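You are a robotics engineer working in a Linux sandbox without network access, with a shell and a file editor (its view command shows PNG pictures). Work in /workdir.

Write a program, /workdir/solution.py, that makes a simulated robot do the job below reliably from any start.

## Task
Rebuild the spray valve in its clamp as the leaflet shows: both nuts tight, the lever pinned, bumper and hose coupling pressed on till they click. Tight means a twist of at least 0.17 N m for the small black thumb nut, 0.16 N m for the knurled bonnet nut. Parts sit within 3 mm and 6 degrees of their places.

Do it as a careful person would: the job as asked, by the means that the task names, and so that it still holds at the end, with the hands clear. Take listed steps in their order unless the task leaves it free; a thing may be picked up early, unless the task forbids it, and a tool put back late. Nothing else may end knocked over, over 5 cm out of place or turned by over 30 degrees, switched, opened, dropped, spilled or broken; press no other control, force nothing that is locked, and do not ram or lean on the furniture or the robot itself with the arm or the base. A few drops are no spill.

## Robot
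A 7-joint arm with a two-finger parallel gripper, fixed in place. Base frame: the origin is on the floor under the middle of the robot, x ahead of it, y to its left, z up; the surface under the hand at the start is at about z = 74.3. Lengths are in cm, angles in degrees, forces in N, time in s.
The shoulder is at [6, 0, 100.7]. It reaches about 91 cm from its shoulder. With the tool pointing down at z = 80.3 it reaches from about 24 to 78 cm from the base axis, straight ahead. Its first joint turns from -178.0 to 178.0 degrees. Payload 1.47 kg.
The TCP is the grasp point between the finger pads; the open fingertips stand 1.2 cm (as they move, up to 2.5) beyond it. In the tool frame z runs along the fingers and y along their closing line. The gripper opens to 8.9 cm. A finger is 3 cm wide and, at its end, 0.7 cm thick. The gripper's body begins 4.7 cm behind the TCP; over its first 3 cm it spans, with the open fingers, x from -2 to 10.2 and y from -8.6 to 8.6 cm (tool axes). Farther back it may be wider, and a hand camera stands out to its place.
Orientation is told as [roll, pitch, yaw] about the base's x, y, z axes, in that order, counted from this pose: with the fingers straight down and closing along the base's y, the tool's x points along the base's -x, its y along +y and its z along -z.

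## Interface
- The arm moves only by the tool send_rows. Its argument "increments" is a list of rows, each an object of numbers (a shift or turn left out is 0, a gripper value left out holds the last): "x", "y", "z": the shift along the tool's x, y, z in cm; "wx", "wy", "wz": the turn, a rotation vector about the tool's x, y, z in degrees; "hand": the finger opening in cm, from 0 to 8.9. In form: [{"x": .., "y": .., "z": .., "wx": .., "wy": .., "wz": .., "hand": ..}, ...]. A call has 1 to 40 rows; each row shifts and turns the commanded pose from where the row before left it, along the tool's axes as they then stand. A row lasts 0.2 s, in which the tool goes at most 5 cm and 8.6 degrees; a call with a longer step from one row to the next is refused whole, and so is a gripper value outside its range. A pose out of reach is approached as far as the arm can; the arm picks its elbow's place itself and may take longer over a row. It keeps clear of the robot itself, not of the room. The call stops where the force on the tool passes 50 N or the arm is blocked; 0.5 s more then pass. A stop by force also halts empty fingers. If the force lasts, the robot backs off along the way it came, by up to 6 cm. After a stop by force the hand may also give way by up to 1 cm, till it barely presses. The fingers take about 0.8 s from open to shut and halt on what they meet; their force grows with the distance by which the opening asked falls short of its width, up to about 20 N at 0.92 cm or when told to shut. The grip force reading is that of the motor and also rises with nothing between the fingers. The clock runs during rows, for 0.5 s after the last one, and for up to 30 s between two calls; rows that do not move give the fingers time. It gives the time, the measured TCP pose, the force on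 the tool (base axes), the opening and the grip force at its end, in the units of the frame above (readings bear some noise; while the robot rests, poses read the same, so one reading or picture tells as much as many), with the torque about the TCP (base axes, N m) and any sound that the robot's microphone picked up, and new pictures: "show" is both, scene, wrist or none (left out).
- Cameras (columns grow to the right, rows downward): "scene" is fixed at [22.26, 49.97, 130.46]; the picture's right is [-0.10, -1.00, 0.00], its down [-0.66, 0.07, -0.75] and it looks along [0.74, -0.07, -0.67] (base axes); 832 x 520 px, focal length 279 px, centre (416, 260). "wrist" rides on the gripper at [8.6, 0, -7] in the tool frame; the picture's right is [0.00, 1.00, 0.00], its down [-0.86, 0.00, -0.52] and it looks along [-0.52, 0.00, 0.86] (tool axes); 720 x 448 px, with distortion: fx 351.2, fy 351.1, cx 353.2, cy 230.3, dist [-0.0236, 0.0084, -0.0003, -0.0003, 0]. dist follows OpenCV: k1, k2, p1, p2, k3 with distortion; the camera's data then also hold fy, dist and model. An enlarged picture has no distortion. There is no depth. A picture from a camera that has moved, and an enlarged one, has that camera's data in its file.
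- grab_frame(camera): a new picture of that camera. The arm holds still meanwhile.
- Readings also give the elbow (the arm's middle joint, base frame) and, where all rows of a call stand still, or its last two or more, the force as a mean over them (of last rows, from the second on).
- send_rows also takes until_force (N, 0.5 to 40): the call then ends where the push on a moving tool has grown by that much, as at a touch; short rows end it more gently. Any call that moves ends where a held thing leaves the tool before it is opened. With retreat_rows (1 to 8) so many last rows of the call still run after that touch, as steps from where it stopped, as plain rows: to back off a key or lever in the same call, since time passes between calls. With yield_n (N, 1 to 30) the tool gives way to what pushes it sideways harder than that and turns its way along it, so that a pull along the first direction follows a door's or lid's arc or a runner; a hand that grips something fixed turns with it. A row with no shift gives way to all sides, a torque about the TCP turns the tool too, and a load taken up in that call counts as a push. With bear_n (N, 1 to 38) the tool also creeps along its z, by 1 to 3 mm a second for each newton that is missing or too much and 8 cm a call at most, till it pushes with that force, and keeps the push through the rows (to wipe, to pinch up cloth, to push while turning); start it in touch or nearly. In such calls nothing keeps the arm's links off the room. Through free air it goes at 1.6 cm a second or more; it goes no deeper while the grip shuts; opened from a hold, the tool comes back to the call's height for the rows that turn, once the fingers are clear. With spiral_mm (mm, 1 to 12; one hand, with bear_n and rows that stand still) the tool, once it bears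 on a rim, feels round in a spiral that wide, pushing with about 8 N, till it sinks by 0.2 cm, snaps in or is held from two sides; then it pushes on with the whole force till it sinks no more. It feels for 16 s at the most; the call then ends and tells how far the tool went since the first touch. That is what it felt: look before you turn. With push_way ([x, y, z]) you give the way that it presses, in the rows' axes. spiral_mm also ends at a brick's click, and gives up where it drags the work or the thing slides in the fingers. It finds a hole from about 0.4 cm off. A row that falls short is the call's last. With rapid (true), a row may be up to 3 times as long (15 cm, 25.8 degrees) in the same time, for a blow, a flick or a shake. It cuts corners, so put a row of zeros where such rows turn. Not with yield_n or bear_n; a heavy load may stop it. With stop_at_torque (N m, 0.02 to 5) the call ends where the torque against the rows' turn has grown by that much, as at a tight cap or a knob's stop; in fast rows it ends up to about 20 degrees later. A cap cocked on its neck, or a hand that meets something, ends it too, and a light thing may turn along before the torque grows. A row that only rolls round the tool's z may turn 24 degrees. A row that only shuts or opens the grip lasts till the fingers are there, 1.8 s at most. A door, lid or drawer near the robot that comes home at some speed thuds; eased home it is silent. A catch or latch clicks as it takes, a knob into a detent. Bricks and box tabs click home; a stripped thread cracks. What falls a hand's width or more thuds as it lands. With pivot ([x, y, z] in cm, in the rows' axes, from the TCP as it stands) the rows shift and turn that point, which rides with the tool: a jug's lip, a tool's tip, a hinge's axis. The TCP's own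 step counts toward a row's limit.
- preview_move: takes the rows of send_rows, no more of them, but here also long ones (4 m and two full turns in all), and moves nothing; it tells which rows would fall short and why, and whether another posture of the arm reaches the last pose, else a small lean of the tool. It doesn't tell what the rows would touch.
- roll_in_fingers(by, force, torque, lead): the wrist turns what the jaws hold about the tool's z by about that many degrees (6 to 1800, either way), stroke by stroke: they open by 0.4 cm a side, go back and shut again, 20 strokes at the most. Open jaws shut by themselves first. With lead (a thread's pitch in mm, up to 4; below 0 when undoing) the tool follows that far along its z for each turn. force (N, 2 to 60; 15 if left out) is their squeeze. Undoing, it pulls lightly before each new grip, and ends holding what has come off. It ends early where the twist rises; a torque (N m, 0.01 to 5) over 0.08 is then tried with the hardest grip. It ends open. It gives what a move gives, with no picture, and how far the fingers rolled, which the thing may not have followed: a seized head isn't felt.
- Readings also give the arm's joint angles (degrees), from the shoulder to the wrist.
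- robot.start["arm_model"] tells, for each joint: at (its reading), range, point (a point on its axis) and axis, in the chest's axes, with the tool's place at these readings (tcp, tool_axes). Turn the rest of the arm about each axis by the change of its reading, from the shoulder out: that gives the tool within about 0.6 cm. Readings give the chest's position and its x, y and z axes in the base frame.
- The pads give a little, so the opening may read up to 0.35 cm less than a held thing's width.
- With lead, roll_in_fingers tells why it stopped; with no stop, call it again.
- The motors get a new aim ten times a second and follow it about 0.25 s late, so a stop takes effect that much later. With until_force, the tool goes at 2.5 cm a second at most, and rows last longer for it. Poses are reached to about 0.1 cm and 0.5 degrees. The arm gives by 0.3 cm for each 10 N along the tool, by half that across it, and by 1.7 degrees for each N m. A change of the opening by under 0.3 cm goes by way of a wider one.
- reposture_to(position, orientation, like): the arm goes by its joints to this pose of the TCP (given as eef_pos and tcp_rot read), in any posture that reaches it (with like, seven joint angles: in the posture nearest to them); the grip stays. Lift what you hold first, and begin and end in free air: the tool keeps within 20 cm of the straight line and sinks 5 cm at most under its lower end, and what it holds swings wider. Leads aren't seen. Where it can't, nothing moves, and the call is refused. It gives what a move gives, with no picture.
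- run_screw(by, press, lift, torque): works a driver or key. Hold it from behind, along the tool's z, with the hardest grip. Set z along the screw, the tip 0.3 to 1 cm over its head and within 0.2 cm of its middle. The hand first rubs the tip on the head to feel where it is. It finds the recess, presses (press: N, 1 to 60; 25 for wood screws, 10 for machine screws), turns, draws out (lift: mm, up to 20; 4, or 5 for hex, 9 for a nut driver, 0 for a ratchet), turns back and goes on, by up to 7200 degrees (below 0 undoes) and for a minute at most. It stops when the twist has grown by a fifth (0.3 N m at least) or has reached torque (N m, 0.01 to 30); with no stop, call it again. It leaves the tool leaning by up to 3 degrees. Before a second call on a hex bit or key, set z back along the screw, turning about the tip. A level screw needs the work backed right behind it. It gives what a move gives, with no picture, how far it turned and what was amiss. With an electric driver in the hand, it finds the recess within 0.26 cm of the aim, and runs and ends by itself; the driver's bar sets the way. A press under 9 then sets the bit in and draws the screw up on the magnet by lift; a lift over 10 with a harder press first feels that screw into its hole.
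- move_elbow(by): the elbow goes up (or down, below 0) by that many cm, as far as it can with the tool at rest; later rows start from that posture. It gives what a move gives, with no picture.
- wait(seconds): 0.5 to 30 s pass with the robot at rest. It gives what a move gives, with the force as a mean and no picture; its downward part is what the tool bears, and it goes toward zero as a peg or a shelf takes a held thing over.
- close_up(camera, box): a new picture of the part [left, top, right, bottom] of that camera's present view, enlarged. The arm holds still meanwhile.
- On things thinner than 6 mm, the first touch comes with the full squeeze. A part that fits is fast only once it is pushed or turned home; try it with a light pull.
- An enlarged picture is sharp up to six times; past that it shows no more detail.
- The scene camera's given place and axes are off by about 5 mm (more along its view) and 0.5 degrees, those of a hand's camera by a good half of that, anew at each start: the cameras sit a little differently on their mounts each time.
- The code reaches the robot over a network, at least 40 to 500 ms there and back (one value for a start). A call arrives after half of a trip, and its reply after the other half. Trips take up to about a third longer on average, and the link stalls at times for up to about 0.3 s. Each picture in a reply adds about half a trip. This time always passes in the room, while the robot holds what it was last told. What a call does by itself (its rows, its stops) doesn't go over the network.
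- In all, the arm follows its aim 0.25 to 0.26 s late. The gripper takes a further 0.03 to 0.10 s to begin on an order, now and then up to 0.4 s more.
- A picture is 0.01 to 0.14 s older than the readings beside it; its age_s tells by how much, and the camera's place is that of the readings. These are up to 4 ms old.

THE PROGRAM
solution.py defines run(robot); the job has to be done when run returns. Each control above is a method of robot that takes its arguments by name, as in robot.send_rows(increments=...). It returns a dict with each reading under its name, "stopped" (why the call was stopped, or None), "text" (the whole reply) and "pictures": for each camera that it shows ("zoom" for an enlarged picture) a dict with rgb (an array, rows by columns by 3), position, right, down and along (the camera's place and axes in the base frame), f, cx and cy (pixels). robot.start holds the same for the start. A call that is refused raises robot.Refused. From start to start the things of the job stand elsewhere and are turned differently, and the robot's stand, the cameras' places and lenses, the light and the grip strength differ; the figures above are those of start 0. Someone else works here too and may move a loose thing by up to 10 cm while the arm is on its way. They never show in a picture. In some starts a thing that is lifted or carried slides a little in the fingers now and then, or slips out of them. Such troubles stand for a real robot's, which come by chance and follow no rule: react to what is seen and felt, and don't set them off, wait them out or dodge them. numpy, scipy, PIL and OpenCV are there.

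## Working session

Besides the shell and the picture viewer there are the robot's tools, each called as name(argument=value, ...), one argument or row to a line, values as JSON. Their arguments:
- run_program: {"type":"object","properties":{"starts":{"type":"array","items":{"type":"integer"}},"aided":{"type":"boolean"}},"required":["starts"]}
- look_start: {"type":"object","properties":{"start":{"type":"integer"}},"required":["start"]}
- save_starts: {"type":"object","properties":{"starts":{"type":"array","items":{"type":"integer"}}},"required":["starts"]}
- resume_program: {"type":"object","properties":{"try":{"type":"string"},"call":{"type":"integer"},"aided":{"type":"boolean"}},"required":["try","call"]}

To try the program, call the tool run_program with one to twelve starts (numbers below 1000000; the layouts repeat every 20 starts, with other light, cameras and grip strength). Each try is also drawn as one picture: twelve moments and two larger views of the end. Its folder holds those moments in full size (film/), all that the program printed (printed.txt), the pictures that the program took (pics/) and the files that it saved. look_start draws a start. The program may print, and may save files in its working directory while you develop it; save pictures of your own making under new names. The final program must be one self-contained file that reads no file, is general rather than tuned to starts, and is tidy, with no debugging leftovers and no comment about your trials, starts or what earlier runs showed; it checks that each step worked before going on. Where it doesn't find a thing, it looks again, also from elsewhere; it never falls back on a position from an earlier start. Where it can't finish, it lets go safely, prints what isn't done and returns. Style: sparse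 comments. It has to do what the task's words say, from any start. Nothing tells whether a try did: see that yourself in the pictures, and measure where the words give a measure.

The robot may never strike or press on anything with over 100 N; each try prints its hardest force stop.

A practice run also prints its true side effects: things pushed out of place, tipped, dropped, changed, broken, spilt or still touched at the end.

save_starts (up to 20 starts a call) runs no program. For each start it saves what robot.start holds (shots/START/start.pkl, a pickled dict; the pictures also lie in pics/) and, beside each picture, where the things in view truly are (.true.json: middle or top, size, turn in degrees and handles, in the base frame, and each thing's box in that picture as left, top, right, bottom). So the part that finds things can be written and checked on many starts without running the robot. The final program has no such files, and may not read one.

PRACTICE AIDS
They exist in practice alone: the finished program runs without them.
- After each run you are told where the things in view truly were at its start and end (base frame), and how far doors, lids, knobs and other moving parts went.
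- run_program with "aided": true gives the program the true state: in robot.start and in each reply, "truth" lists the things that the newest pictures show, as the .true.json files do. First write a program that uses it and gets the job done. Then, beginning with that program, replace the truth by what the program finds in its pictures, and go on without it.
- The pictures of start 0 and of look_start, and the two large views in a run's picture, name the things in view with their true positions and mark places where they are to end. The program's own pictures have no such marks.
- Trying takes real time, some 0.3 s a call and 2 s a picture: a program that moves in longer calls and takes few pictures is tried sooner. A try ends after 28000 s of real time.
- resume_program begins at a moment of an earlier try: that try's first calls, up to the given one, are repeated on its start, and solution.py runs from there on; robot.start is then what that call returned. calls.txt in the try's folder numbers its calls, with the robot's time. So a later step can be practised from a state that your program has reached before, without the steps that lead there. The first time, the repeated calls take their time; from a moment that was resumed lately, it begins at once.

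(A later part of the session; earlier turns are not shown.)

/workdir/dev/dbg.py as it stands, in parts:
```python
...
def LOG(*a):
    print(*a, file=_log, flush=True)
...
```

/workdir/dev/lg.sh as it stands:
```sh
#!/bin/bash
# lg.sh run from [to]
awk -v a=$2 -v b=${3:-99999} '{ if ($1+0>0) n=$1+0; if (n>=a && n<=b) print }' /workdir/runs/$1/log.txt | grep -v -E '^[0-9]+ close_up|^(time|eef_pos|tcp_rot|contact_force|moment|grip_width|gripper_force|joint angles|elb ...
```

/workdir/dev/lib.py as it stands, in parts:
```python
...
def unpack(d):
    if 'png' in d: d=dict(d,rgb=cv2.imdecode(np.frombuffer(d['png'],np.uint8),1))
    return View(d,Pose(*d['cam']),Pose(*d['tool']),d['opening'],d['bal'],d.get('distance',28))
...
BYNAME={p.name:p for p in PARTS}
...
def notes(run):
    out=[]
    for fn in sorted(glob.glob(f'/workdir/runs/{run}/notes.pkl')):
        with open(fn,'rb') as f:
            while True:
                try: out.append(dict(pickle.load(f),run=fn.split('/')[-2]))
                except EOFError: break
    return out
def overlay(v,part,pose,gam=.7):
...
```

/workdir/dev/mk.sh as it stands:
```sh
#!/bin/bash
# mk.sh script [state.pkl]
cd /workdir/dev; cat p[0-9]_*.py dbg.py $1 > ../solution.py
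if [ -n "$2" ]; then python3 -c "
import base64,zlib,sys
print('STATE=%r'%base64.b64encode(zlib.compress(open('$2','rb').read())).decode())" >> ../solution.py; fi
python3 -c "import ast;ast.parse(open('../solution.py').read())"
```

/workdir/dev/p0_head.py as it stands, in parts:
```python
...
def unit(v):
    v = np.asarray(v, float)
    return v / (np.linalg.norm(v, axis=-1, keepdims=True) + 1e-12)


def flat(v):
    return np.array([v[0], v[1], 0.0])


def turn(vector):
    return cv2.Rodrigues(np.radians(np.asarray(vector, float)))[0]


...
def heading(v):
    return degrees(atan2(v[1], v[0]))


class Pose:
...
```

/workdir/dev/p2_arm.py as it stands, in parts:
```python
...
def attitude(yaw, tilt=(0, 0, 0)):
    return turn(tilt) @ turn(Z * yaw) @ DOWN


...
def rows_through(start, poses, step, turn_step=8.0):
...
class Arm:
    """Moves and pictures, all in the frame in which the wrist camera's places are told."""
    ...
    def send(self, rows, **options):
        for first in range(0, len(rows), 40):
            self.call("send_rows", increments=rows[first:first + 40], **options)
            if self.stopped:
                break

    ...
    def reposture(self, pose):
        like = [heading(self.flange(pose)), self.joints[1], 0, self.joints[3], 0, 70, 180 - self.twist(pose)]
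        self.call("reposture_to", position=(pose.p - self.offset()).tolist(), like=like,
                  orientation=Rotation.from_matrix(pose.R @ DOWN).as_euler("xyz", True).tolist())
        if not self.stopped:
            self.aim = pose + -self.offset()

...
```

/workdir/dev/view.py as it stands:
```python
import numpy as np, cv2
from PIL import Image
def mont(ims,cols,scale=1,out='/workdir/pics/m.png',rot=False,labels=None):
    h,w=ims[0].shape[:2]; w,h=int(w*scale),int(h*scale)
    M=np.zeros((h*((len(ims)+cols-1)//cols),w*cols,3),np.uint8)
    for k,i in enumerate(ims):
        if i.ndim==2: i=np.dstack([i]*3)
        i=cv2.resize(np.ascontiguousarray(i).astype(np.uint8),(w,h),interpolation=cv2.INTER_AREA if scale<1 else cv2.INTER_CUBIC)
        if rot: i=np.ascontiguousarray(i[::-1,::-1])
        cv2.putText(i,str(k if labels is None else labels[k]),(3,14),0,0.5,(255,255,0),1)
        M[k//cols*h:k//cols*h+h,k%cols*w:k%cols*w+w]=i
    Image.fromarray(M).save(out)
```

```bash
cd /workdir/dev; cat > d8.py <<'E'
def run(robot):
    arm=Arm(robot); rng=np.random.default_rng(1)
    def m(g): return (arm.reading.p-g.p)
    for i in range(14):
        p=flat(arm.shoulder)+turn(Z*rng.uniform(-20,25))@[rng.uniform(42,66),0,100]
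        g=Pose(p,attitude(heading(p-arm.shoulder)+rng.uniform(100,260)))
        before=arm.reading.p
        arm.reposture(g); a=m(g)
        if i%2: arm.send([{}]*3)
        b=m(g); g2=g+-10*Z
        arm.send(rows_through(g,[g2],3)+[{},{}]); c=m(g2)
        arm.send([{}]*5); d=m(g2)
        arm.send(rows_through(g2,[g],3)+[{},{}]); e=m(g)
        LOG('#',unit(p-before).round(1),a,b,c,d,e,np.round(arm.joints).astype(int)[[2,6]])
E
./mk.sh d8.py
```

```text
(no output)
```

run_program(
  starts=[9],
  aided=true,
)

```text
start 9: the program ran to its end; ended at 109 s after 63 calls; force stops 0; side effects: none; picture: runs/026_start9/film.png
truly, at the start (base frame, cm): face gasket middle [46.5, 33.2, 75.0], turned -51.0 degrees; spray face middle [41.5, 16.7, 74.4], turned 102.0 degrees; valve spring middle [55.7, 33.2, 75.2], turned 165.0 degrees; valve stem middle [67.0, 39.5, 75.7], turned -15.0 degrees; grip sleeve middle [74.5, 8.0, 75.6], turned 45.0 degrees; squeeze lever middle [85.3, 9.1, 74.6], turned 100.0 degrees; pivot pin middle [65.1, 10.6, 76.1], turned -45.0 degrees; small black thumb nut middle [58.0, 28.2, 74.9], turned 120.0 degrees; rubber bumper middle [69.4, 16.9, 75.5], turned -52.0 degrees; knurled bonnet nut middle [51.2, 40.8, 75.0], turned 33.0 degrees; hose coupling middle [69.9, 2.1, 75.5], turned -135.0 degrees
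truly, at the end (base frame, cm): face gasket middle [46.5, 33.2, 75.0], turned -51.0 degrees; spray face middle [41.5, 16.7, 74.4], turned 102.0 degrees; valve spring middle [55.7, 33.2, 75.2], turned 165.0 degrees; valve stem middle [67.0, 39.5, 75.7], turned -15.0 degrees; grip sleeve middle [74.5, 8.0, 75.6], turned 45.0 degrees; squeeze lever middle [85.3, 9.1, 74.6], turned 100.0 degrees; small black thumb nut middle [58.0, 28.2, 74.9], turned 120.0 degrees; rubber bumper middle [69.4, 16.9, 75.5], turned -52.0 degrees; knurled bonnet nut middle [51.2, 40.8, 75.0], turned 33.0 degrees; hose coupling middle [69.9, 2.1, 75.5], turned -135.0 degrees
```

```bash
cd /workdir/dev; grep '^#' ../runs/026_start9/log.txt | sed -e 's/  */ /g' -e 's/\[ /[/g'
```

```text
# [0.8 0.6 -0.1] [-0.03 -0.11 0.04] [-0.03 -0.11 0.04] [0.06 -0.11 0.09] [0.06 -0.13 0.09] [-0.23 0.15 0.3 ] [-1 57]
# [-0.8 0.6 -0. ] [-0.02 -0.03 0.02] [0.01 -0.02 0. ] [-0.16 0.11 -0.06] [-0.17 0.11 -0.08] [0.14 0.13 0. ] [2 12]
# [0.7 -0.7 0. ] [-0. -0.01 -0.01] [-0. -0.01 -0.01] [0.22 -0.17 -0.04] [0.22 -0.16 -0.03] [-0.02 -0. -0.11] [1 -8]
# [0.2 -1. 0. ] [0.02 -0.1 0.03] [0.06 -0.01 0.03] [-0.1 0.11 0.17] [-0.1 0.11 0.19] [-0.14 0.26 -0.01] [0 -6]
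# [0.3 1. 0. ] [0.03 -0.03 0.01] [0.03 -0.03 0.01] [0.12 0.06 0.09] [0.12 0.06 0.11] [0.01 -0.14 0.31] [-1 31]
# [-0.9 0.4 -0. ] [0.01 0.06 0. ] [0.03 0.04 0. ] [-0.1 0.19 -0.07] [-0.08 0.19 -0.04] [0.08 0.04 0.07] [3 15]
# [0.2 -1. -0. ] [0.03 0.01 0.05] [0.03 0.01 0.05] [0.09 0.02 0.09] [0.09 0.02 0.1 ] [-0.03 -0.09 0.04] [-4 -40]
# [0.9 0.4 -0. ] [0.06 -0.01 0.03] [0.03 -0.03 0.05] [0.01 -0.11 -0.11] [0.02 -0.12 -0.09] [0.05 -0.03 -0.05] [0 -77]
# [0. 1. 0.] [-0. 0.06 0. ] [-0. 0.06 0. ] [-0.03 -0.19 -0.01] [-0.03 -0.19 0.02] [-0.05 0.01 -0.04] [3 -6]
# [-0.3 -1. 0. ] [0. -0.03 0.01] [0.01 0.02 0.03] [0.24 -0. 0.21] [0.24 -0. 0.23] [0.08 -0.01 0.04] [-6 -75]
# [-0.1 1. -0. ] [-0.02 0.01 0. ] [-0.02 0.01 0. ] [0.13 -0.12 0.09] [0.13 -0.11 0.1 ] [0.09 -0.01 -0.1 ] [1 -20]
# [0.6 0.8 0. ] [-0. 0.03 0.03] [0.03 0.01 0.02] [-0.11 0.18 -0.09] [-0.1 0.18 -0.07] [0.04 0.01 0.01] [4 -66]
# [-0.1 -1. -0. ] [-0.03 -0.05 -0.01] [-0.03 -0.05 -0.01] [-0.04 -0.02 0.17] [-0.04 -0.02 0.19] [-0.18 0.03 0.15] [-2 6]
# [1. 0. -0.] [0. 0.03 0.04] [0. 0.03 0.02] [0.01 0.12 -0.05] [0.01 0.12 -0.03] [0.12 -0.03 0.12] [2 -56]
```

```bash
cd /workdir/dev; cat > d8.py <<'E'
def run(robot):
    arm=Arm(robot); rng=np.random.default_rng(1)
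    def m(g): return ' '.join('%d'%v for v in np.round((arm.reading.p-g.p)*100))
    for i,(d,n,step) in enumerate([(1,10,3),(1,10,0.2),(3,4,3),(3,4,0.3),(10,1,0.3),(10,1,1),(10,1,3),(0.3,10,3)]*2):
        p=flat(arm.shoulder)+turn(Z*rng.uniform(-20,25))@[rng.uniform(42,66),0,100]
        g=Pose(p,attitude(heading(p-arm.shoulder)+rng.uniform(100,260)))
        arm.reposture(g); out=[m(g)]
        for sign in (-1,)*n+(1,)*(n if n<3 else 0):
            g2=g+sign*d*Z; arm.send(rows_through(g,[g2],step)+[{}]); g=g2; out.append(m(g))
        LOG('#',d,step,' | '.join(out))
E
./mk.sh d8.py
```

```text
(no output)
```

run_program(
  starts=[9],
)

```text
start 9: the program ran to its end; ended at 194 s after 104 calls; force stops 0; side effects: none; picture: runs/027_start9/film.png
truly, at the start (base frame, cm): face gasket middle [46.5, 33.2, 75.0], turned -51.0 degrees; spray face middle [41.5, 16.7, 74.4], turned 102.0 degrees; valve spring middle [55.7, 33.2, 75.2], turned 165.0 degrees; valve stem middle [67.0, 39.5, 75.7], turned -15.0 degrees; grip sleeve middle [74.5, 8.0, 75.6], turned 45.0 degrees; squeeze lever middle [85.3, 9.1, 74.6], turned 100.0 degrees; pivot pin middle [65.1, 10.6, 76.1], turned -45.0 degrees; small black thumb nut middle [58.0, 28.2, 74.9], turned 120.0 degrees; rubber bumper middle [69.4, 16.9, 75.5], turned -52.0 degrees; knurled bonnet nut middle [51.2, 40.8, 75.0], turned 33.0 degrees; hose coupling middle [69.9, 2.1, 75.5], turned -135.0 degrees
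truly, at the end (base frame, cm): face gasket middle [46.5, 33.2, 75.0], turned -51.0 degrees; spray face middle [41.5, 16.7, 74.4], turned 102.0 degrees; valve spring middle [55.7, 33.2, 75.2], turned 165.0 degrees; valve stem middle [67.0, 39.5, 75.7], turned -15.0 degrees; grip sleeve middle [74.5, 8.0, 75.6], turned 45.0 degrees; squeeze lever middle [85.3, 9.1, 74.6], turned 100.0 degrees; pivot pin middle [65.1, 10.6, 76.1], turned -45.0 degrees; small black thumb nut middle [58.0, 28.2, 74.9], turned 120.0 degrees; rubber bumper middle [69.4, 16.9, 75.5], turned -52.0 degrees; knurled bonnet nut middle [51.2, 40.8, 75.0], turned 33.0 degrees; hose coupling middle [69.9, 2.1, 75.5], turned -135.0 degrees
```

```bash
cd /workdir/dev; grep '^#' ../runs/027_start9/log.txt
```

```text
# 1 3 5 -1 -3 | 2 1 2 | -8 4 -4 | -14 1 1 | -11 -1 -4 | -2 7 -12 | -2 8 -13 | 1 14 -19 | 5 4 -10 | 5 2 -2 | 8 6 -2
# 1 0.2 7 -7 -1 | 8 -3 -8 | -6 14 -6 | -6 -4 -14 | -2 6 -8 | 0 0 -11 | -2 7 -10 | 5 -1 -12 | 10 -1 -10 | 4 -2 -27 | 13 5 -20
# 3 3 2 0 -2 | 9 5 2 | 16 7 4 | 7 -1 2 | 9 -1 -1
# 3 0.3 1 -15 8 | -9 -8 6 | 4 5 0 | -1 -2 6 | 7 6 15
# 10 0.3 0 0 4 | 0 3 2 | -7 1 2
# 10 1 -8 4 3 | -9 -3 -3 | 5 3 -1
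# 10 3 3 -1 4 | 19 3 19 | 15 -29 10
# 0.3 3 6 1 -2 | -2 9 -1 | 4 -2 -7 | 6 -3 -10 | 1 2 -4 | 3 -1 -4 | 1 0 -3 | 1 -2 -13 | -10 -5 -12 | -13 -7 -15 | -6 -11 -10
# 1 3 3 2 0 | -5 -3 -10 | -4 -2 -1 | -3 -1 12 | -3 -2 9 | -21 -1 2 | -18 8 -3 | -5 3 1 | 2 7 4 | 4 11 -2 | 4 0 -10
# 1 0.2 -5 -1 6 | 1 -5 0 | 5 -4 -3 | 2 -3 -6 | -2 6 -6 | -6 -1 -8 | -3 3 -11 | -5 11 -16 | -8 5 -17 | 0 6 -24 | 0 7 -19
# 3 3 1 0 4 | -1 -4 7 | 7 -6 3 | -7 -6 5 | -4 -5 7
# 3 0.3 2 4 1 | -11 -2 -3 | -4 -13 5 | -6 1 15 | 2 0 17
# 10 0.3 -3 -3 1 | 4 6 9 | 10 -8 4
# 10 1 -4 -2 -1 | 6 5 -2 | 14 -4 12
# 10 3 11 -12 -6 | 14 6 5 | 14 8 -1
# 0.3 3 2 -6 0 | 3 -3 4 | 3 -5 1 | 3 -5 -1 | 6 -4 -5 | 5 -4 -9 | 5 -2 -2 | 2 6 -4 | 7 -5 -6 | 6 -4 -8 | 5 -4 0
```

```bash
cd /workdir/dev; n=$(grep -B3 "passed its limit" ../runs/025_start3/log.txt | head -1 | cut -d' ' -f1); W=165 ./lg.sh 025_start3 0 | awk '/== bonnet/{f=1} /== sleeve/{f=0} f' | head -42 | sed -e 's/stopped in row/ROW/'
```

```text
 # == bonnet nut
212 471.0 repo [21.65 5.77 15.98] -106.3 [7.7 -8.9] F [0.8 0.7 0.8] Mz -0.03 w 8.86 0.0 
213 472.1 send {3} [21.79 5.83 14.58] -106.3 [8. -9.] F [-0.5 -0.8 0.4] Mz 0.01 w 8.86 0.0 
215 473.1 send {1} [21.49 5.58 16.07] -106.2 [8. -9.] F [-0.4 0.3 -0.2] Mz -0.02 w 8.86 0.1 
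216 474.5 repo [33.4 0.09 15.83] -154.9 [9.2 -0.1] F [-0. -0.7 0.4] Mz 0.02 w 8.86 0.1 
 # laid_flat bonnet nut q0.56 L15.1 [-0. -0. 0.01] [0. 0. 0.] true-fit [-0.12 -0.01 -0.03] {'tilt': 0}
 # plan bonnet nut cost 4.2 at [29.23 9.62 0.01] ax [-0. -0. 1.] tilts 25 25 grasp [-0.05 0. 3.06] way [0. 0. 0.]
218 478.1 repo [24. 5.18 17.77] -139.8 [16.1 -19.2] F [0.5 -0.6 0.4] Mz 0.02 w 8.86 0.1 
219 480.1 send {7} [28.54 8.9 5.36] -140.0 [16.1 -19.2] F [0.1 -0.4 -0.3] Mz -0.03 w 4.16 0.0 
 # pick bonnet nut q0.62 L8.5 [0.01 0.02 -0.04] [0. 0. 0.] true-fit [0.09 -0.09 0.01] {'tilt': 0}
221 482.1 send {2, until_force: 5} [29.39 9.56 3.03] -140.0 [16.1 -19. ] F [-0.5 -1. 0.6] Mz -0.01 w 4.16 0.0 
222 483.4 send {2} [29.37 9.56 3.05] -140.1 [16.1 -19. ] F [0.1 -0.1 0.4] Mz -0.03 w 2.8 21.7 
223 484.7 send {3} [28.32 8.77 5.74] -140.0 [16. -19.1] F [0.4 -0. -0.5] Mz -0.02 w 2.8 22.1 
224 491.7 send {32} [10.83 0.12 17.83] -0.1 [0. 24.9] F [-0.5 -0.4 -0.2] Mz 0.01 w 2.8 22.4 
225 492.8 send {3} [9.94 -0.06 15.99] -0.1 [0. 25.] F [-0.2 -0.6 -1.3] Mz -0.01 w 2.8 21.9 
 # measure bonnet nut q0.43 L4.4 [0.06 0. -0.04] [0. -0.8 0. ] true-fit [-0.02 -0.07 -0.01] {'tilt': 0}
227 494.4 send {4} [9.92 -0.01 11.88] -0.1 [0. 25.] F [1. 0.1 0.6] Mz 0.01 w 2.8 21.5 
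228 497.9 send {14, until_force: 6} [9.9 0.03 9.53] -0.1 [0. 24.9] F [0.3 -0. 0.5] Mz 0.0 w 2.77 21.8 ROW 14: the force on the tool changed by as much as 
 # short bonnet nut 0.49 side [-0.03 0.03] F [0.3 -0. 0.5]
229 499.0 send {2} [9.9 0.03 9.53] -0.1 [0. 24.9] F [-0.8 0.1 0.1] Mz -0.01 w 3.7 0.1 
230 500.4 send {4} [11.55 -0.07 13.16] -0.1 [0.1 24.9] F [0.7 0.3 0.5] Mz 0.02 w 3.7 0.0 
231 501.5 send {2} [13.8 -0.06 17.62] -0.1 [0.1 24.9] F [1.3 -0.1 -0.6] Mz 0.02 w 3.7 0.2 
232 503.9 repo [7.17 -0.79 11.96] -86.3 [-4.4 1.1] F [1.5 -1.6 3.3] Mz 0.01 w 4.17 0.2 the force on the tool passed its limit at 50 N (the readings are from after th
 # TROUBLE the arm did not get there (the force on the tool passed its limit at 50 N (the readings are from after the stop); the commanded pose is now the measured o
233 505.0 send {2} [6.67 -0.9 11.42] -85.6 [-4.4 1.2] F [0.2 -0.2 0.4] Mz -0.04 w 5.11 0.1 
234 506.0 send {2} [6.28 -0.83 13.92] -84.7 [-4.5 1.5] F [0.3 -0.2 -0.4] Mz 0.01 w 5.11 0.0 {'stops so far': '1, the hardest at 50 N'}
235 507.2 send {1} [6.24 -0.65 15.53] -84.7 [-4.6 1.5] F [-0.3 0.1 0.1] Mz -0.01 w 5.11 0.1 {'stops so far': '1, the hardest at 50 N'}
236 508.9 repo [21.55 3.83 15.77] -47.3 [4.2 -1.9] F [-0.3 -0.7 0.2] Mz 0.05 w 5.11 0.1 {'stops so far': '1, the hardest at 50 N'}
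237 510.4 send {3} [21.56 3.81 15.75] -47.3 [4.2 -1.9] F [0.2 0.4 -0.1] Mz 0.02 w 8.89 0.0 
239 512.6 repo [29.67 1.01 16.06] -133.6 [11.7 -2.3] F [-0.7 -0.2 -0.5] Mz -0.01 w 8.89 0.1 {'stops so far': '1, the hardest at 50 N'}
240 513.8 send {3} [29.8 1.34 14.7 ] -133.5 [11.7 -2.2] F [-0.4 -0.1 0.2] Mz 0.02 w 8.89 0.0 
242 515.1 send {1} [29.7 1.07 16.11] -133.4 [11.7 -2.2] F [-0.4 -0.2 0.2] Mz 0.0 w 8.89 0.0 {'stops so far': '1, the hardest at 50 N'}
243 516.3 repo [33.2 0.22 15.81] -154.9 [9.4 -0. ] F [-0.2 0.5 0.3] Mz 0.04 w 8.89 0.0 {'stops so far': '1, the hardest at 50 N'}
245 517.8 repo [21.5 5.81 15.98] -106.3 [7.8 -9.3] F [-0.9 -0.1 -1. ] Mz -0.06 w 8.89 0.1 {'stops so far': '1, the hardest at 50 N'}
246 518.9 send {3} [21.74 5.97 14.53] -106.5 [7.9 -9.3] F [0.6 -1.1 -0.4] Mz 0.01 w 8.89 0.1 
248 519.9 send {1} [21.49 5.73 16. ] -106.5 [7.9 -9.2] F [0.4 0.5 -0.3] Mz 0.0 w 8.89 0.1 {'stops so far': '1, the hardest at 50 N'}
249 522.0 repo [-3.16 -0.48 17.15] -50.3 [16.2 13.6] F [0.7 -0.1 0.1] Mz -0.01 w 8.89 0.1 {'stops so far': '1, the hardest at 50 N'}
250 523.1 send {3} [-3.51 -0.19 16.41] -50.2 [16.2 13.5] F [-0.1 -0.4 -0.1] Mz -0.02 w 8.89 0.0 
252 524.0 send {1} [-3.31 -0.41 17.19] -50.1 [16.2 13.5] F [0.6 -0.5 0.3] Mz 0.01 w 8.89 0.1 {'stops so far': '1, the hardest at 50 N'}
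253 525.5 repo [17.04 -1.46 17.1 ] -69.8 [19.5 7.4] F [0.2 -0.2 -0.2] Mz 0.0 w 8.89 0.1 {'stops so far': '1, the hardest at 50 N'}
254 526.6 send {3} [16.96 -1.12 16.36] -70.0 [19.9 7.2] F [-0.1 0. -0.5] Mz 0.04 w 8.89 0.1 
256 527.5 send {1} [17.1 -1.46 17.17] -70.0 [19.9 7.2] F [0. 0. -0.4] Mz -0.02 w 8.89 0.1 {'stops so far': '1, the hardest at 50 N'}
```

```bash
cd /workdir/dev; J=1 W=260 ./lg.sh 025_start3 218 233 | grep -v '#' | sed -E 's/F \[.*w [0-9.]+ [0-9.]+//' | cut -c1-130; grep "^232 " ../runs/025_start3/log.txt | cut -c1-200; python3 - <<'E'
import pickle,numpy as np
np.set_printoptions(precision=2,suppress=True)
s=pickle.load(open('/workdir/shots/3/start.pkl','rb'))['arm_model']
for k,v in s.items(): print(k,np.array(v).round(2).tolist() if not isinstance(v,str) else v)
E
```

```text
218 478.1 repo [24. 5.18 17.77] -139.8 [16.1 -19.2]  [-24, 36, 7, 82, -25, 43, 46] 
219 480.1 send {7} [28.54 8.9 5.36] -140.0 [16.1 -19.2]  [-24, 57, 4, 66, -25, 36, 45] 
221 482.1 send {2, until_force: 5} [29.39 9.56 3.03] -140.0 [16.1 -19. ]  [-24, 62, 4, 61, -24, 36, 44] 
222 483.4 send {2} [29.37 9.56 3.05] -140.1 [16.1 -19. ]  [-24, 62, 4, 61, -24, 36, 44] 
223 484.7 send {3} [28.32 8.77 5.74] -140.0 [16. -19.1]  [-24, 56, 4, 67, -24, 36, 45] 
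224 491.7 send {32} [10.83 0.12 17.83] -0.1 [0. 24.9]  [-52, 52, 54, 68, -16, 80, -96] 
225 492.8 send {3} [9.94 -0.06 15.99] -0.1 [0. 25.]  [-53, 52, 54, 72, -16, 76, -96] 
227 494.4 send {4} [9.92 -0.01 11.88] -0.1 [0. 25.]  [-53, 55, 54, 75, -18, 72, -96] 
228 497.9 send {14, until_force: 6} [9.9 0.03 9.53] -0.1 [0. 24.9]  [-53, 57, 53, 76, -19, 69, -96] stopped in row 14: the force o
229 499.0 send {2} [9.9 0.03 9.53] -0.1 [0. 24.9]  [-53, 57, 53, 76, -19, 69, -96] 
230 500.4 send {4} [11.55 -0.07 13.16] -0.1 [0.1 24.9]  [-53, 55, 53, 72, -18, 74, -97] 
231 501.5 send {2} [13.8 -0.06 17.62] -0.1 [0.1 24.9]  [-52, 54, 53, 64, -16, 82, -99] 
232 503.9 repo [7.17 -0.79 11.96] -86.3 [-4.4 1.1]  [-1, 37, -11, 83, 8, 66, -17] the force on the tool passed its limit at 50 N (
233 505.0 send {2} [6.67 -0.9 11.42] -85.6 [-4.4 1.2]  [-1, 36, -11, 84, 7, 65, -18] 
232 503.9 repo {position: [66.88, -12.5, 89.77], like: [-11.68, 54.2, 0.0, 64.2, 0.0, 70.0, -1.68], orientation: [0.0, 0.0, 170.0]} [ 7.17 -0.79 11.96] -86.3 [-4.4  1.1] F [ 1.5 -1.6  3.3] Mz 0.01 w 4
at [-59.24, -26.54, -0.41, 117.22, -0.19, 89.32, 120.39]
range [[-175.0, 175.0], [-116.0, 118.0], [-175.0, 175.0], [-3.0, 181.0], [-175.0, 175.0], [-95.0, 178.0], [-175.0, 175.0]]
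point [[6.0, 0.0, 0.0], [6.0, 0.0, 0.0], [-0.7, 11.25, 26.21], [1.67, 7.2, 28.56], [19.03, -22.44, 35.9], [19.03, -22.44, 35.9], [22.87, -28.99, 26.2]]
axis [[0.0, 0.0, 1.0], [0.86, 0.51, 0.0], [-0.23, 0.38, 0.89], [0.86, 0.51, 0.0], [0.51, -0.86, -0.01], [0.86, 0.51, 0.0], [0.0, -0.0, -1.0]]Traceback (most recent call last):
  File "<stdin>", line 4, in <module>
numpy._core._exceptions._UFuncOutputCastingError: Cannot cast ufunc 'multiply' output from dtype('float64') to dtype('bool') with casting rule 'same_kind'
```

```bash
cd /workdir/dev; sec(){ W=150 ./lg.sh $1 0 | awk -v a="== $2" '$0~/# ==/{f=($0~a)} f' | grep '#' | sed -e 's/true-fit/tf/' ; }; sec 025_start3 sleeve | head -12; sec 025_start3 sleeve | tail -7; sec 025_start11 lever | head -12; sec 025_start11 lever | tail -9; sec 025_start3 lever | head -3; sec 025_start12 stem | head -3;  sec 025_start0 spring | head; sec 025_start1 spring | head; sec 025_start9 lever | head -2
```

```text
 # == sleeve
 # laid_flat sleeve q0.50 L24.5 [-0.01 0.01 -0.03] [-0.4 -0. -0. ] tf [0.06 0.04 -0.07] {'tilt': 90}
 # plan sleeve cost 0.5 at [32.88 -8.54 1.35] ax [-1. 0. -0.] tilts 0 0 grasp [-2.08 0. 3.4 ] way [0. 0. 0.]
 # pick sleeve q0.69 L16.9 [0.11 -0. 0.07] [0. 0. 0.] tf [-0.05 -0.04 -0. ] {'tilt': 90}
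 # measure sleeve q0.60 L9.8 [0. 0.01 0.05] [-0. 1.3 0. ] tf [0.07 0.03 -0.15] {'tilt': 90}
 # short sleeve 2.01 side [0.05 -0.02] F [-2.5 1.5 0.4]
 # short sleeve 2.03 side [0.05 0.02] F [-2.2 0.2 0.3]
 # short sleeve 2.05 side [0.04 0.01] F [-2.5 0.7 -0.2]
 # short sleeve 2.32 side [0.04 -0.01] F [-1.3 1.1 0.6]
 # short sleeve 1.55 side [0.04 0.02] F [0.7 -0.2 0.9]
 # short sleeve 1.71 side [0.06 0.02] F [-2.7 -0.4 0.4]
 # short sleeve 1.99 side [0.03 -0.01] F [4.5 1.4 0.9]
 # plan sleeve cost 0.5 at [7.98 -10.15 1.37] ax [0.97 0.23 0. ] tilts 0 0 grasp [2.08 0. 3.4 ] way [0. 0. 0.]
 # pick sleeve q0.65 L15.9 [-0.11 -0.03 -0.08] [0. 0. 0.] tf [0.13 -0.06 0.02] {'tilt': 90}
 # measure sleeve q0.77 L12.7 [-0.08 0. -0.03] [-0.1 0.1 -0. ] tf [-0.02 -0.01 0. ] {'tilt': 90}
 # short sleeve 6.72 side [-0.04 0.05] F [-0.5 -1.3 1.4]
 # short sleeve 6.78 side [0.07 -0.06] F [-3.9 0.2 1. ]
 # short sleeve -0.1 side [-0.04 0.02] F [-4.6 -3.9 4.2]
 # look_at_seat sleeve q0.62 L30.2 [0.12 0.02 -0.02] [0. -0.4 -0. ] tf [-0.04 -0.02 -0.1 ] {'tilt': 90}
 # == lever
 # laid_flat lever q0.39 L11.6 [0.2 -0.05 0. ] [-0. 0. 0.2] tf [-0.09 0.08 0.35] {'tilt': 0}
 # plan lever cost 0.8 at [32.49 3.86 0.86] ax [0.01 -0.03 1. ] tilts 2 0 grasp [0. 0. 2.05] way [0. 0. 0.]
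 # pick lever q0.41 L6.1 [0.02 -0.11 -0.05] [0. 0. 0.] tf [0.1 0.09 -0.15] {'tilt': 0}
 # measure lever q0.67 L1.8 [-0. 0.04 -0.04] [-0. 0.8 0.2] tf [0.15 0. -0.18] {'tilt': 1}
 # short lever 0.26 side [-0.02 0.03] F [0.6 0.1 1.3]
 # short lever 0.28 side [0.1 -0.02] F [0.8 0.2 0.3]
 # short lever 0.24 side [-0.07 0.06] F [-0.1 0.8 -0.9]
 # short lever 0.29 side [0.02 0.06] F [0.7 0.1 0.7]
 # short lever 0.29 side [0.01 0.02] F [-0.1 -0.2 0.8]
 # short lever 0.25 side [0.2 -0.04] F [0.7 0.3 -0.6]
 # short lever 0.24 side [-0.18 0.03] F [0.1 -0.3 -0.2]
 # TROUBLE the lever did not go in
 # TROUBLE the lever slipped out
 # laid_flat lever q0.67 L19.6 [-0.01 -0. 0.07] [0. 0. -0.1] tf [-0.11 0.09 -0.03] {'tilt': 0}
 # plan lever cost 1.4 at [10.76 -11.26 0.7 ] ax [-0.12 0.12 0.99] tilts 10 0 grasp [0. 0. 2.09] way [0. 0. 0.]
 # pick lever q0.83 L12.4 [0.09 0.03 -0.01] [0. 0. 0.] tf [-0.2 0.04 -0.08] {'tilt': 0}
 # measure lever q0.96 L4.6 [-0. -0. -0.07] [0. 2.2 -0. ] tf [0.09 -0.03 -0.07] {'tilt': 2}
 # short lever 1.2 side [0. 0.03] F [-0.6 0.1 0.4]
 # short lever -0.04 side [0.11 0.05] F [-1.3 -1.6 2.4]
 # look_at_seat lever q0.54 L15.7 [-0.03 -0.02 -0.11] [5.9 0.4 0. ] tf [0.09 -0.02 -0.03] {'tilt': 1}
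 # == lever
 # laid_flat lever q0.78 L21.8 [0.01 0.02 0.02] [0. -0. -0.2] tf [6.57 -0.14 -0. ] {'tilt': 0}
 # plan lever cost 5.2 at [10.71 1.01 0.69] ax [-0.14 -0.18 0.97] tilts 42 40 grasp [8.36 0. 2.44] way [0. 0. 0.]
 # == stem
 # laid_flat stem q0.79 L18.3 [-0.01 0. 0.02] [0. 0. 0.] tf [-0.09 -0.09 -0. ] {'tilt': 0}
 # plan stem cost 5.0 at [0.64 -4.02 0.02] ax [0. 0. 1.] tilts 10 10 grasp [1.35 0. 3.99] way [0. 0. 0.]
 # == spring
 # laid_flat spring q0.70 L14.6 [0.01 -0.02 -0. ] [0. 0. 0.] tf [-0.07 0.11 -0.01] {'tilt': 0}
 # plan spring cost 1.8 at [23.92 11.1 -0. ] ax [-0. 0. 1.] tilts 0 0 grasp [0. 0. 3.39] way [0. 0. 0.]
 # pick spring q0.00 L0.0 [0. 0. 0.] [0. 0. 0.] tf [8.01 -2.42 -0.31] {'tilt': 90}
 # TROUBLE the spring is no longer where it was
 # laid_flat spring q0.54 L8.4 [-0. 0. -0.02] [0.4 0. -0. ] tf [0.01 0.07 0.01] {'tilt': 90}
 # TROUBLE the fingers have no way to the spring
 # laid_flat spring q0.54 L8.5 [0. -0. -0.] [-0. -0. -0.] tf [0.01 0.06 0.03] {'tilt': 90}
 # TROUBLE the fingers have no way to the spring
 # laid_flat spring q0.55 L8.6 [0. -0. -0.] [-0.2 -0. -0. ] tf [0. 0.06 0.05] {'tilt': 90}
 # == spring
 # laid_flat spring q0.74 L15.4 [0. -0. 0.] [0. 0. 0.] tf [-0.03 -0.15 -0.01] {'tilt': 0}
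 # plan spring cost 5.3 at [1.15 -4.93 0. ] ax [0. -0. 1.] tilts 5 5 grasp [-1.19 0. 3.5 ] way [0. 0. 0.]
 # pick spring q0.00 L0.0 [0. 0. 0.] [0. 0. 0.] tf [-3.22 -7.61 -0.01] {'tilt': 0}
 # TROUBLE the spring is no longer where it was
 # laid_flat spring q0.65 L13.6 [0.01 0. 0.01] [0. 0. 0.] tf [-0.05 -0.12 -0.02] {'tilt': 0}
 # plan spring cost 2.5 at [6.18 -11.4 0.05] ax [-0.01 -0.01 1. ] tilts 1 0 grasp [0. 0. 3.39] way [0. 0. 0.]
 # pick spring q0.95 L9.9 [-0.03 -0.02 -0.03] [0. 0. 0.] tf [0.14 0.09 -0.02] {'tilt': 0}
 # measure spring q0.36 L1.8 [-0.05 -0.01 -0.02] [-0. -0. -0.] tf [-0.01 -0.1 -0.05] {'tilt': 1}
 # short spring 2.19 side [0.01 -0.05] F [0.8 -0.2 0.3]
 # == lever
 # laid_flat lever q0.53 L15.3 [0.08 0.04 -0. ] [-0. -0. 0.1] tf [-0.18 0.07 -0.29] {'tilt': 0}
```

```bash
cd /workdir/dev; cat > t12.py <<'E'
from lib import *
ims=[]
for a in sys.argv[1:]:
    run,tag,name,i=a.split(':'); ns=[n for n in notes(run) if n['tag'].startswith(tag) and n['part'].startswith(name)]; n=ns[int(i)]
    print(a,n['n'],'q%.2f'%n['q'])
    for v in n['views']: ims.append(overlay(unpack(v),BYNAME[n['part']],Pose(*n['fit'])))
mont(ims,4,.6)
E
python3 t12.py 025_start3:laid:lever:0 025_start12:laid:stem:0 025_start12:pick:stem:0 025_start0:laid:spring:1 025_start1:meas:spring:0 025_start9:laid:lever:0 025_start3:meas:sleeve:0 025_start3:meas:bonnet:0; ls ../runs/025_start6/pics | wc -l;  W=100 ./lg.sh 025_start6 0 | awk '/== spring/{f=1} /== stem/{f=0} f' | head -5
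```

```text
025_start3:laid:lever:0 482 q0.78
025_start12:laid:stem:0 237 q0.79
025_start12:pick:stem:0 240 q0.00
025_start0:laid:spring:1 184 q0.54
025_start1:meas:spring:0 198 q0.36
025_start9:laid:lever:0 338 q0.53
025_start3:meas:sleeve:0 333 q0.60
025_start3:meas:bonnet:0 226 q0.43
440
 # == spring
162 439.2 repo [24.07 -15.98 16. ] -170.2 [0.6 -0.1] F [0.4 -0. 0.9] Mz -0.01 w 8.85 0.2 
164 440.6 repo [14.85 -0.03 16.05] -129.8 [-0.4 -0.5] F [-0.1 0.6 -0.7] Mz 0.0 w 8.85 0.1 
166 444.4 repo [17.88 -1.57 19.91] -109.2 [0.5 -2.2] F [-0.5 0. -0.6] Mz 0.03 w 8.85 0.0 
168 446.6 repo [24.29 -12.74 19.86] 168.6 [1.5 -1.4] F [-1.1 1. 0.2] Mz -0.01 w 8.85 0.1 
```

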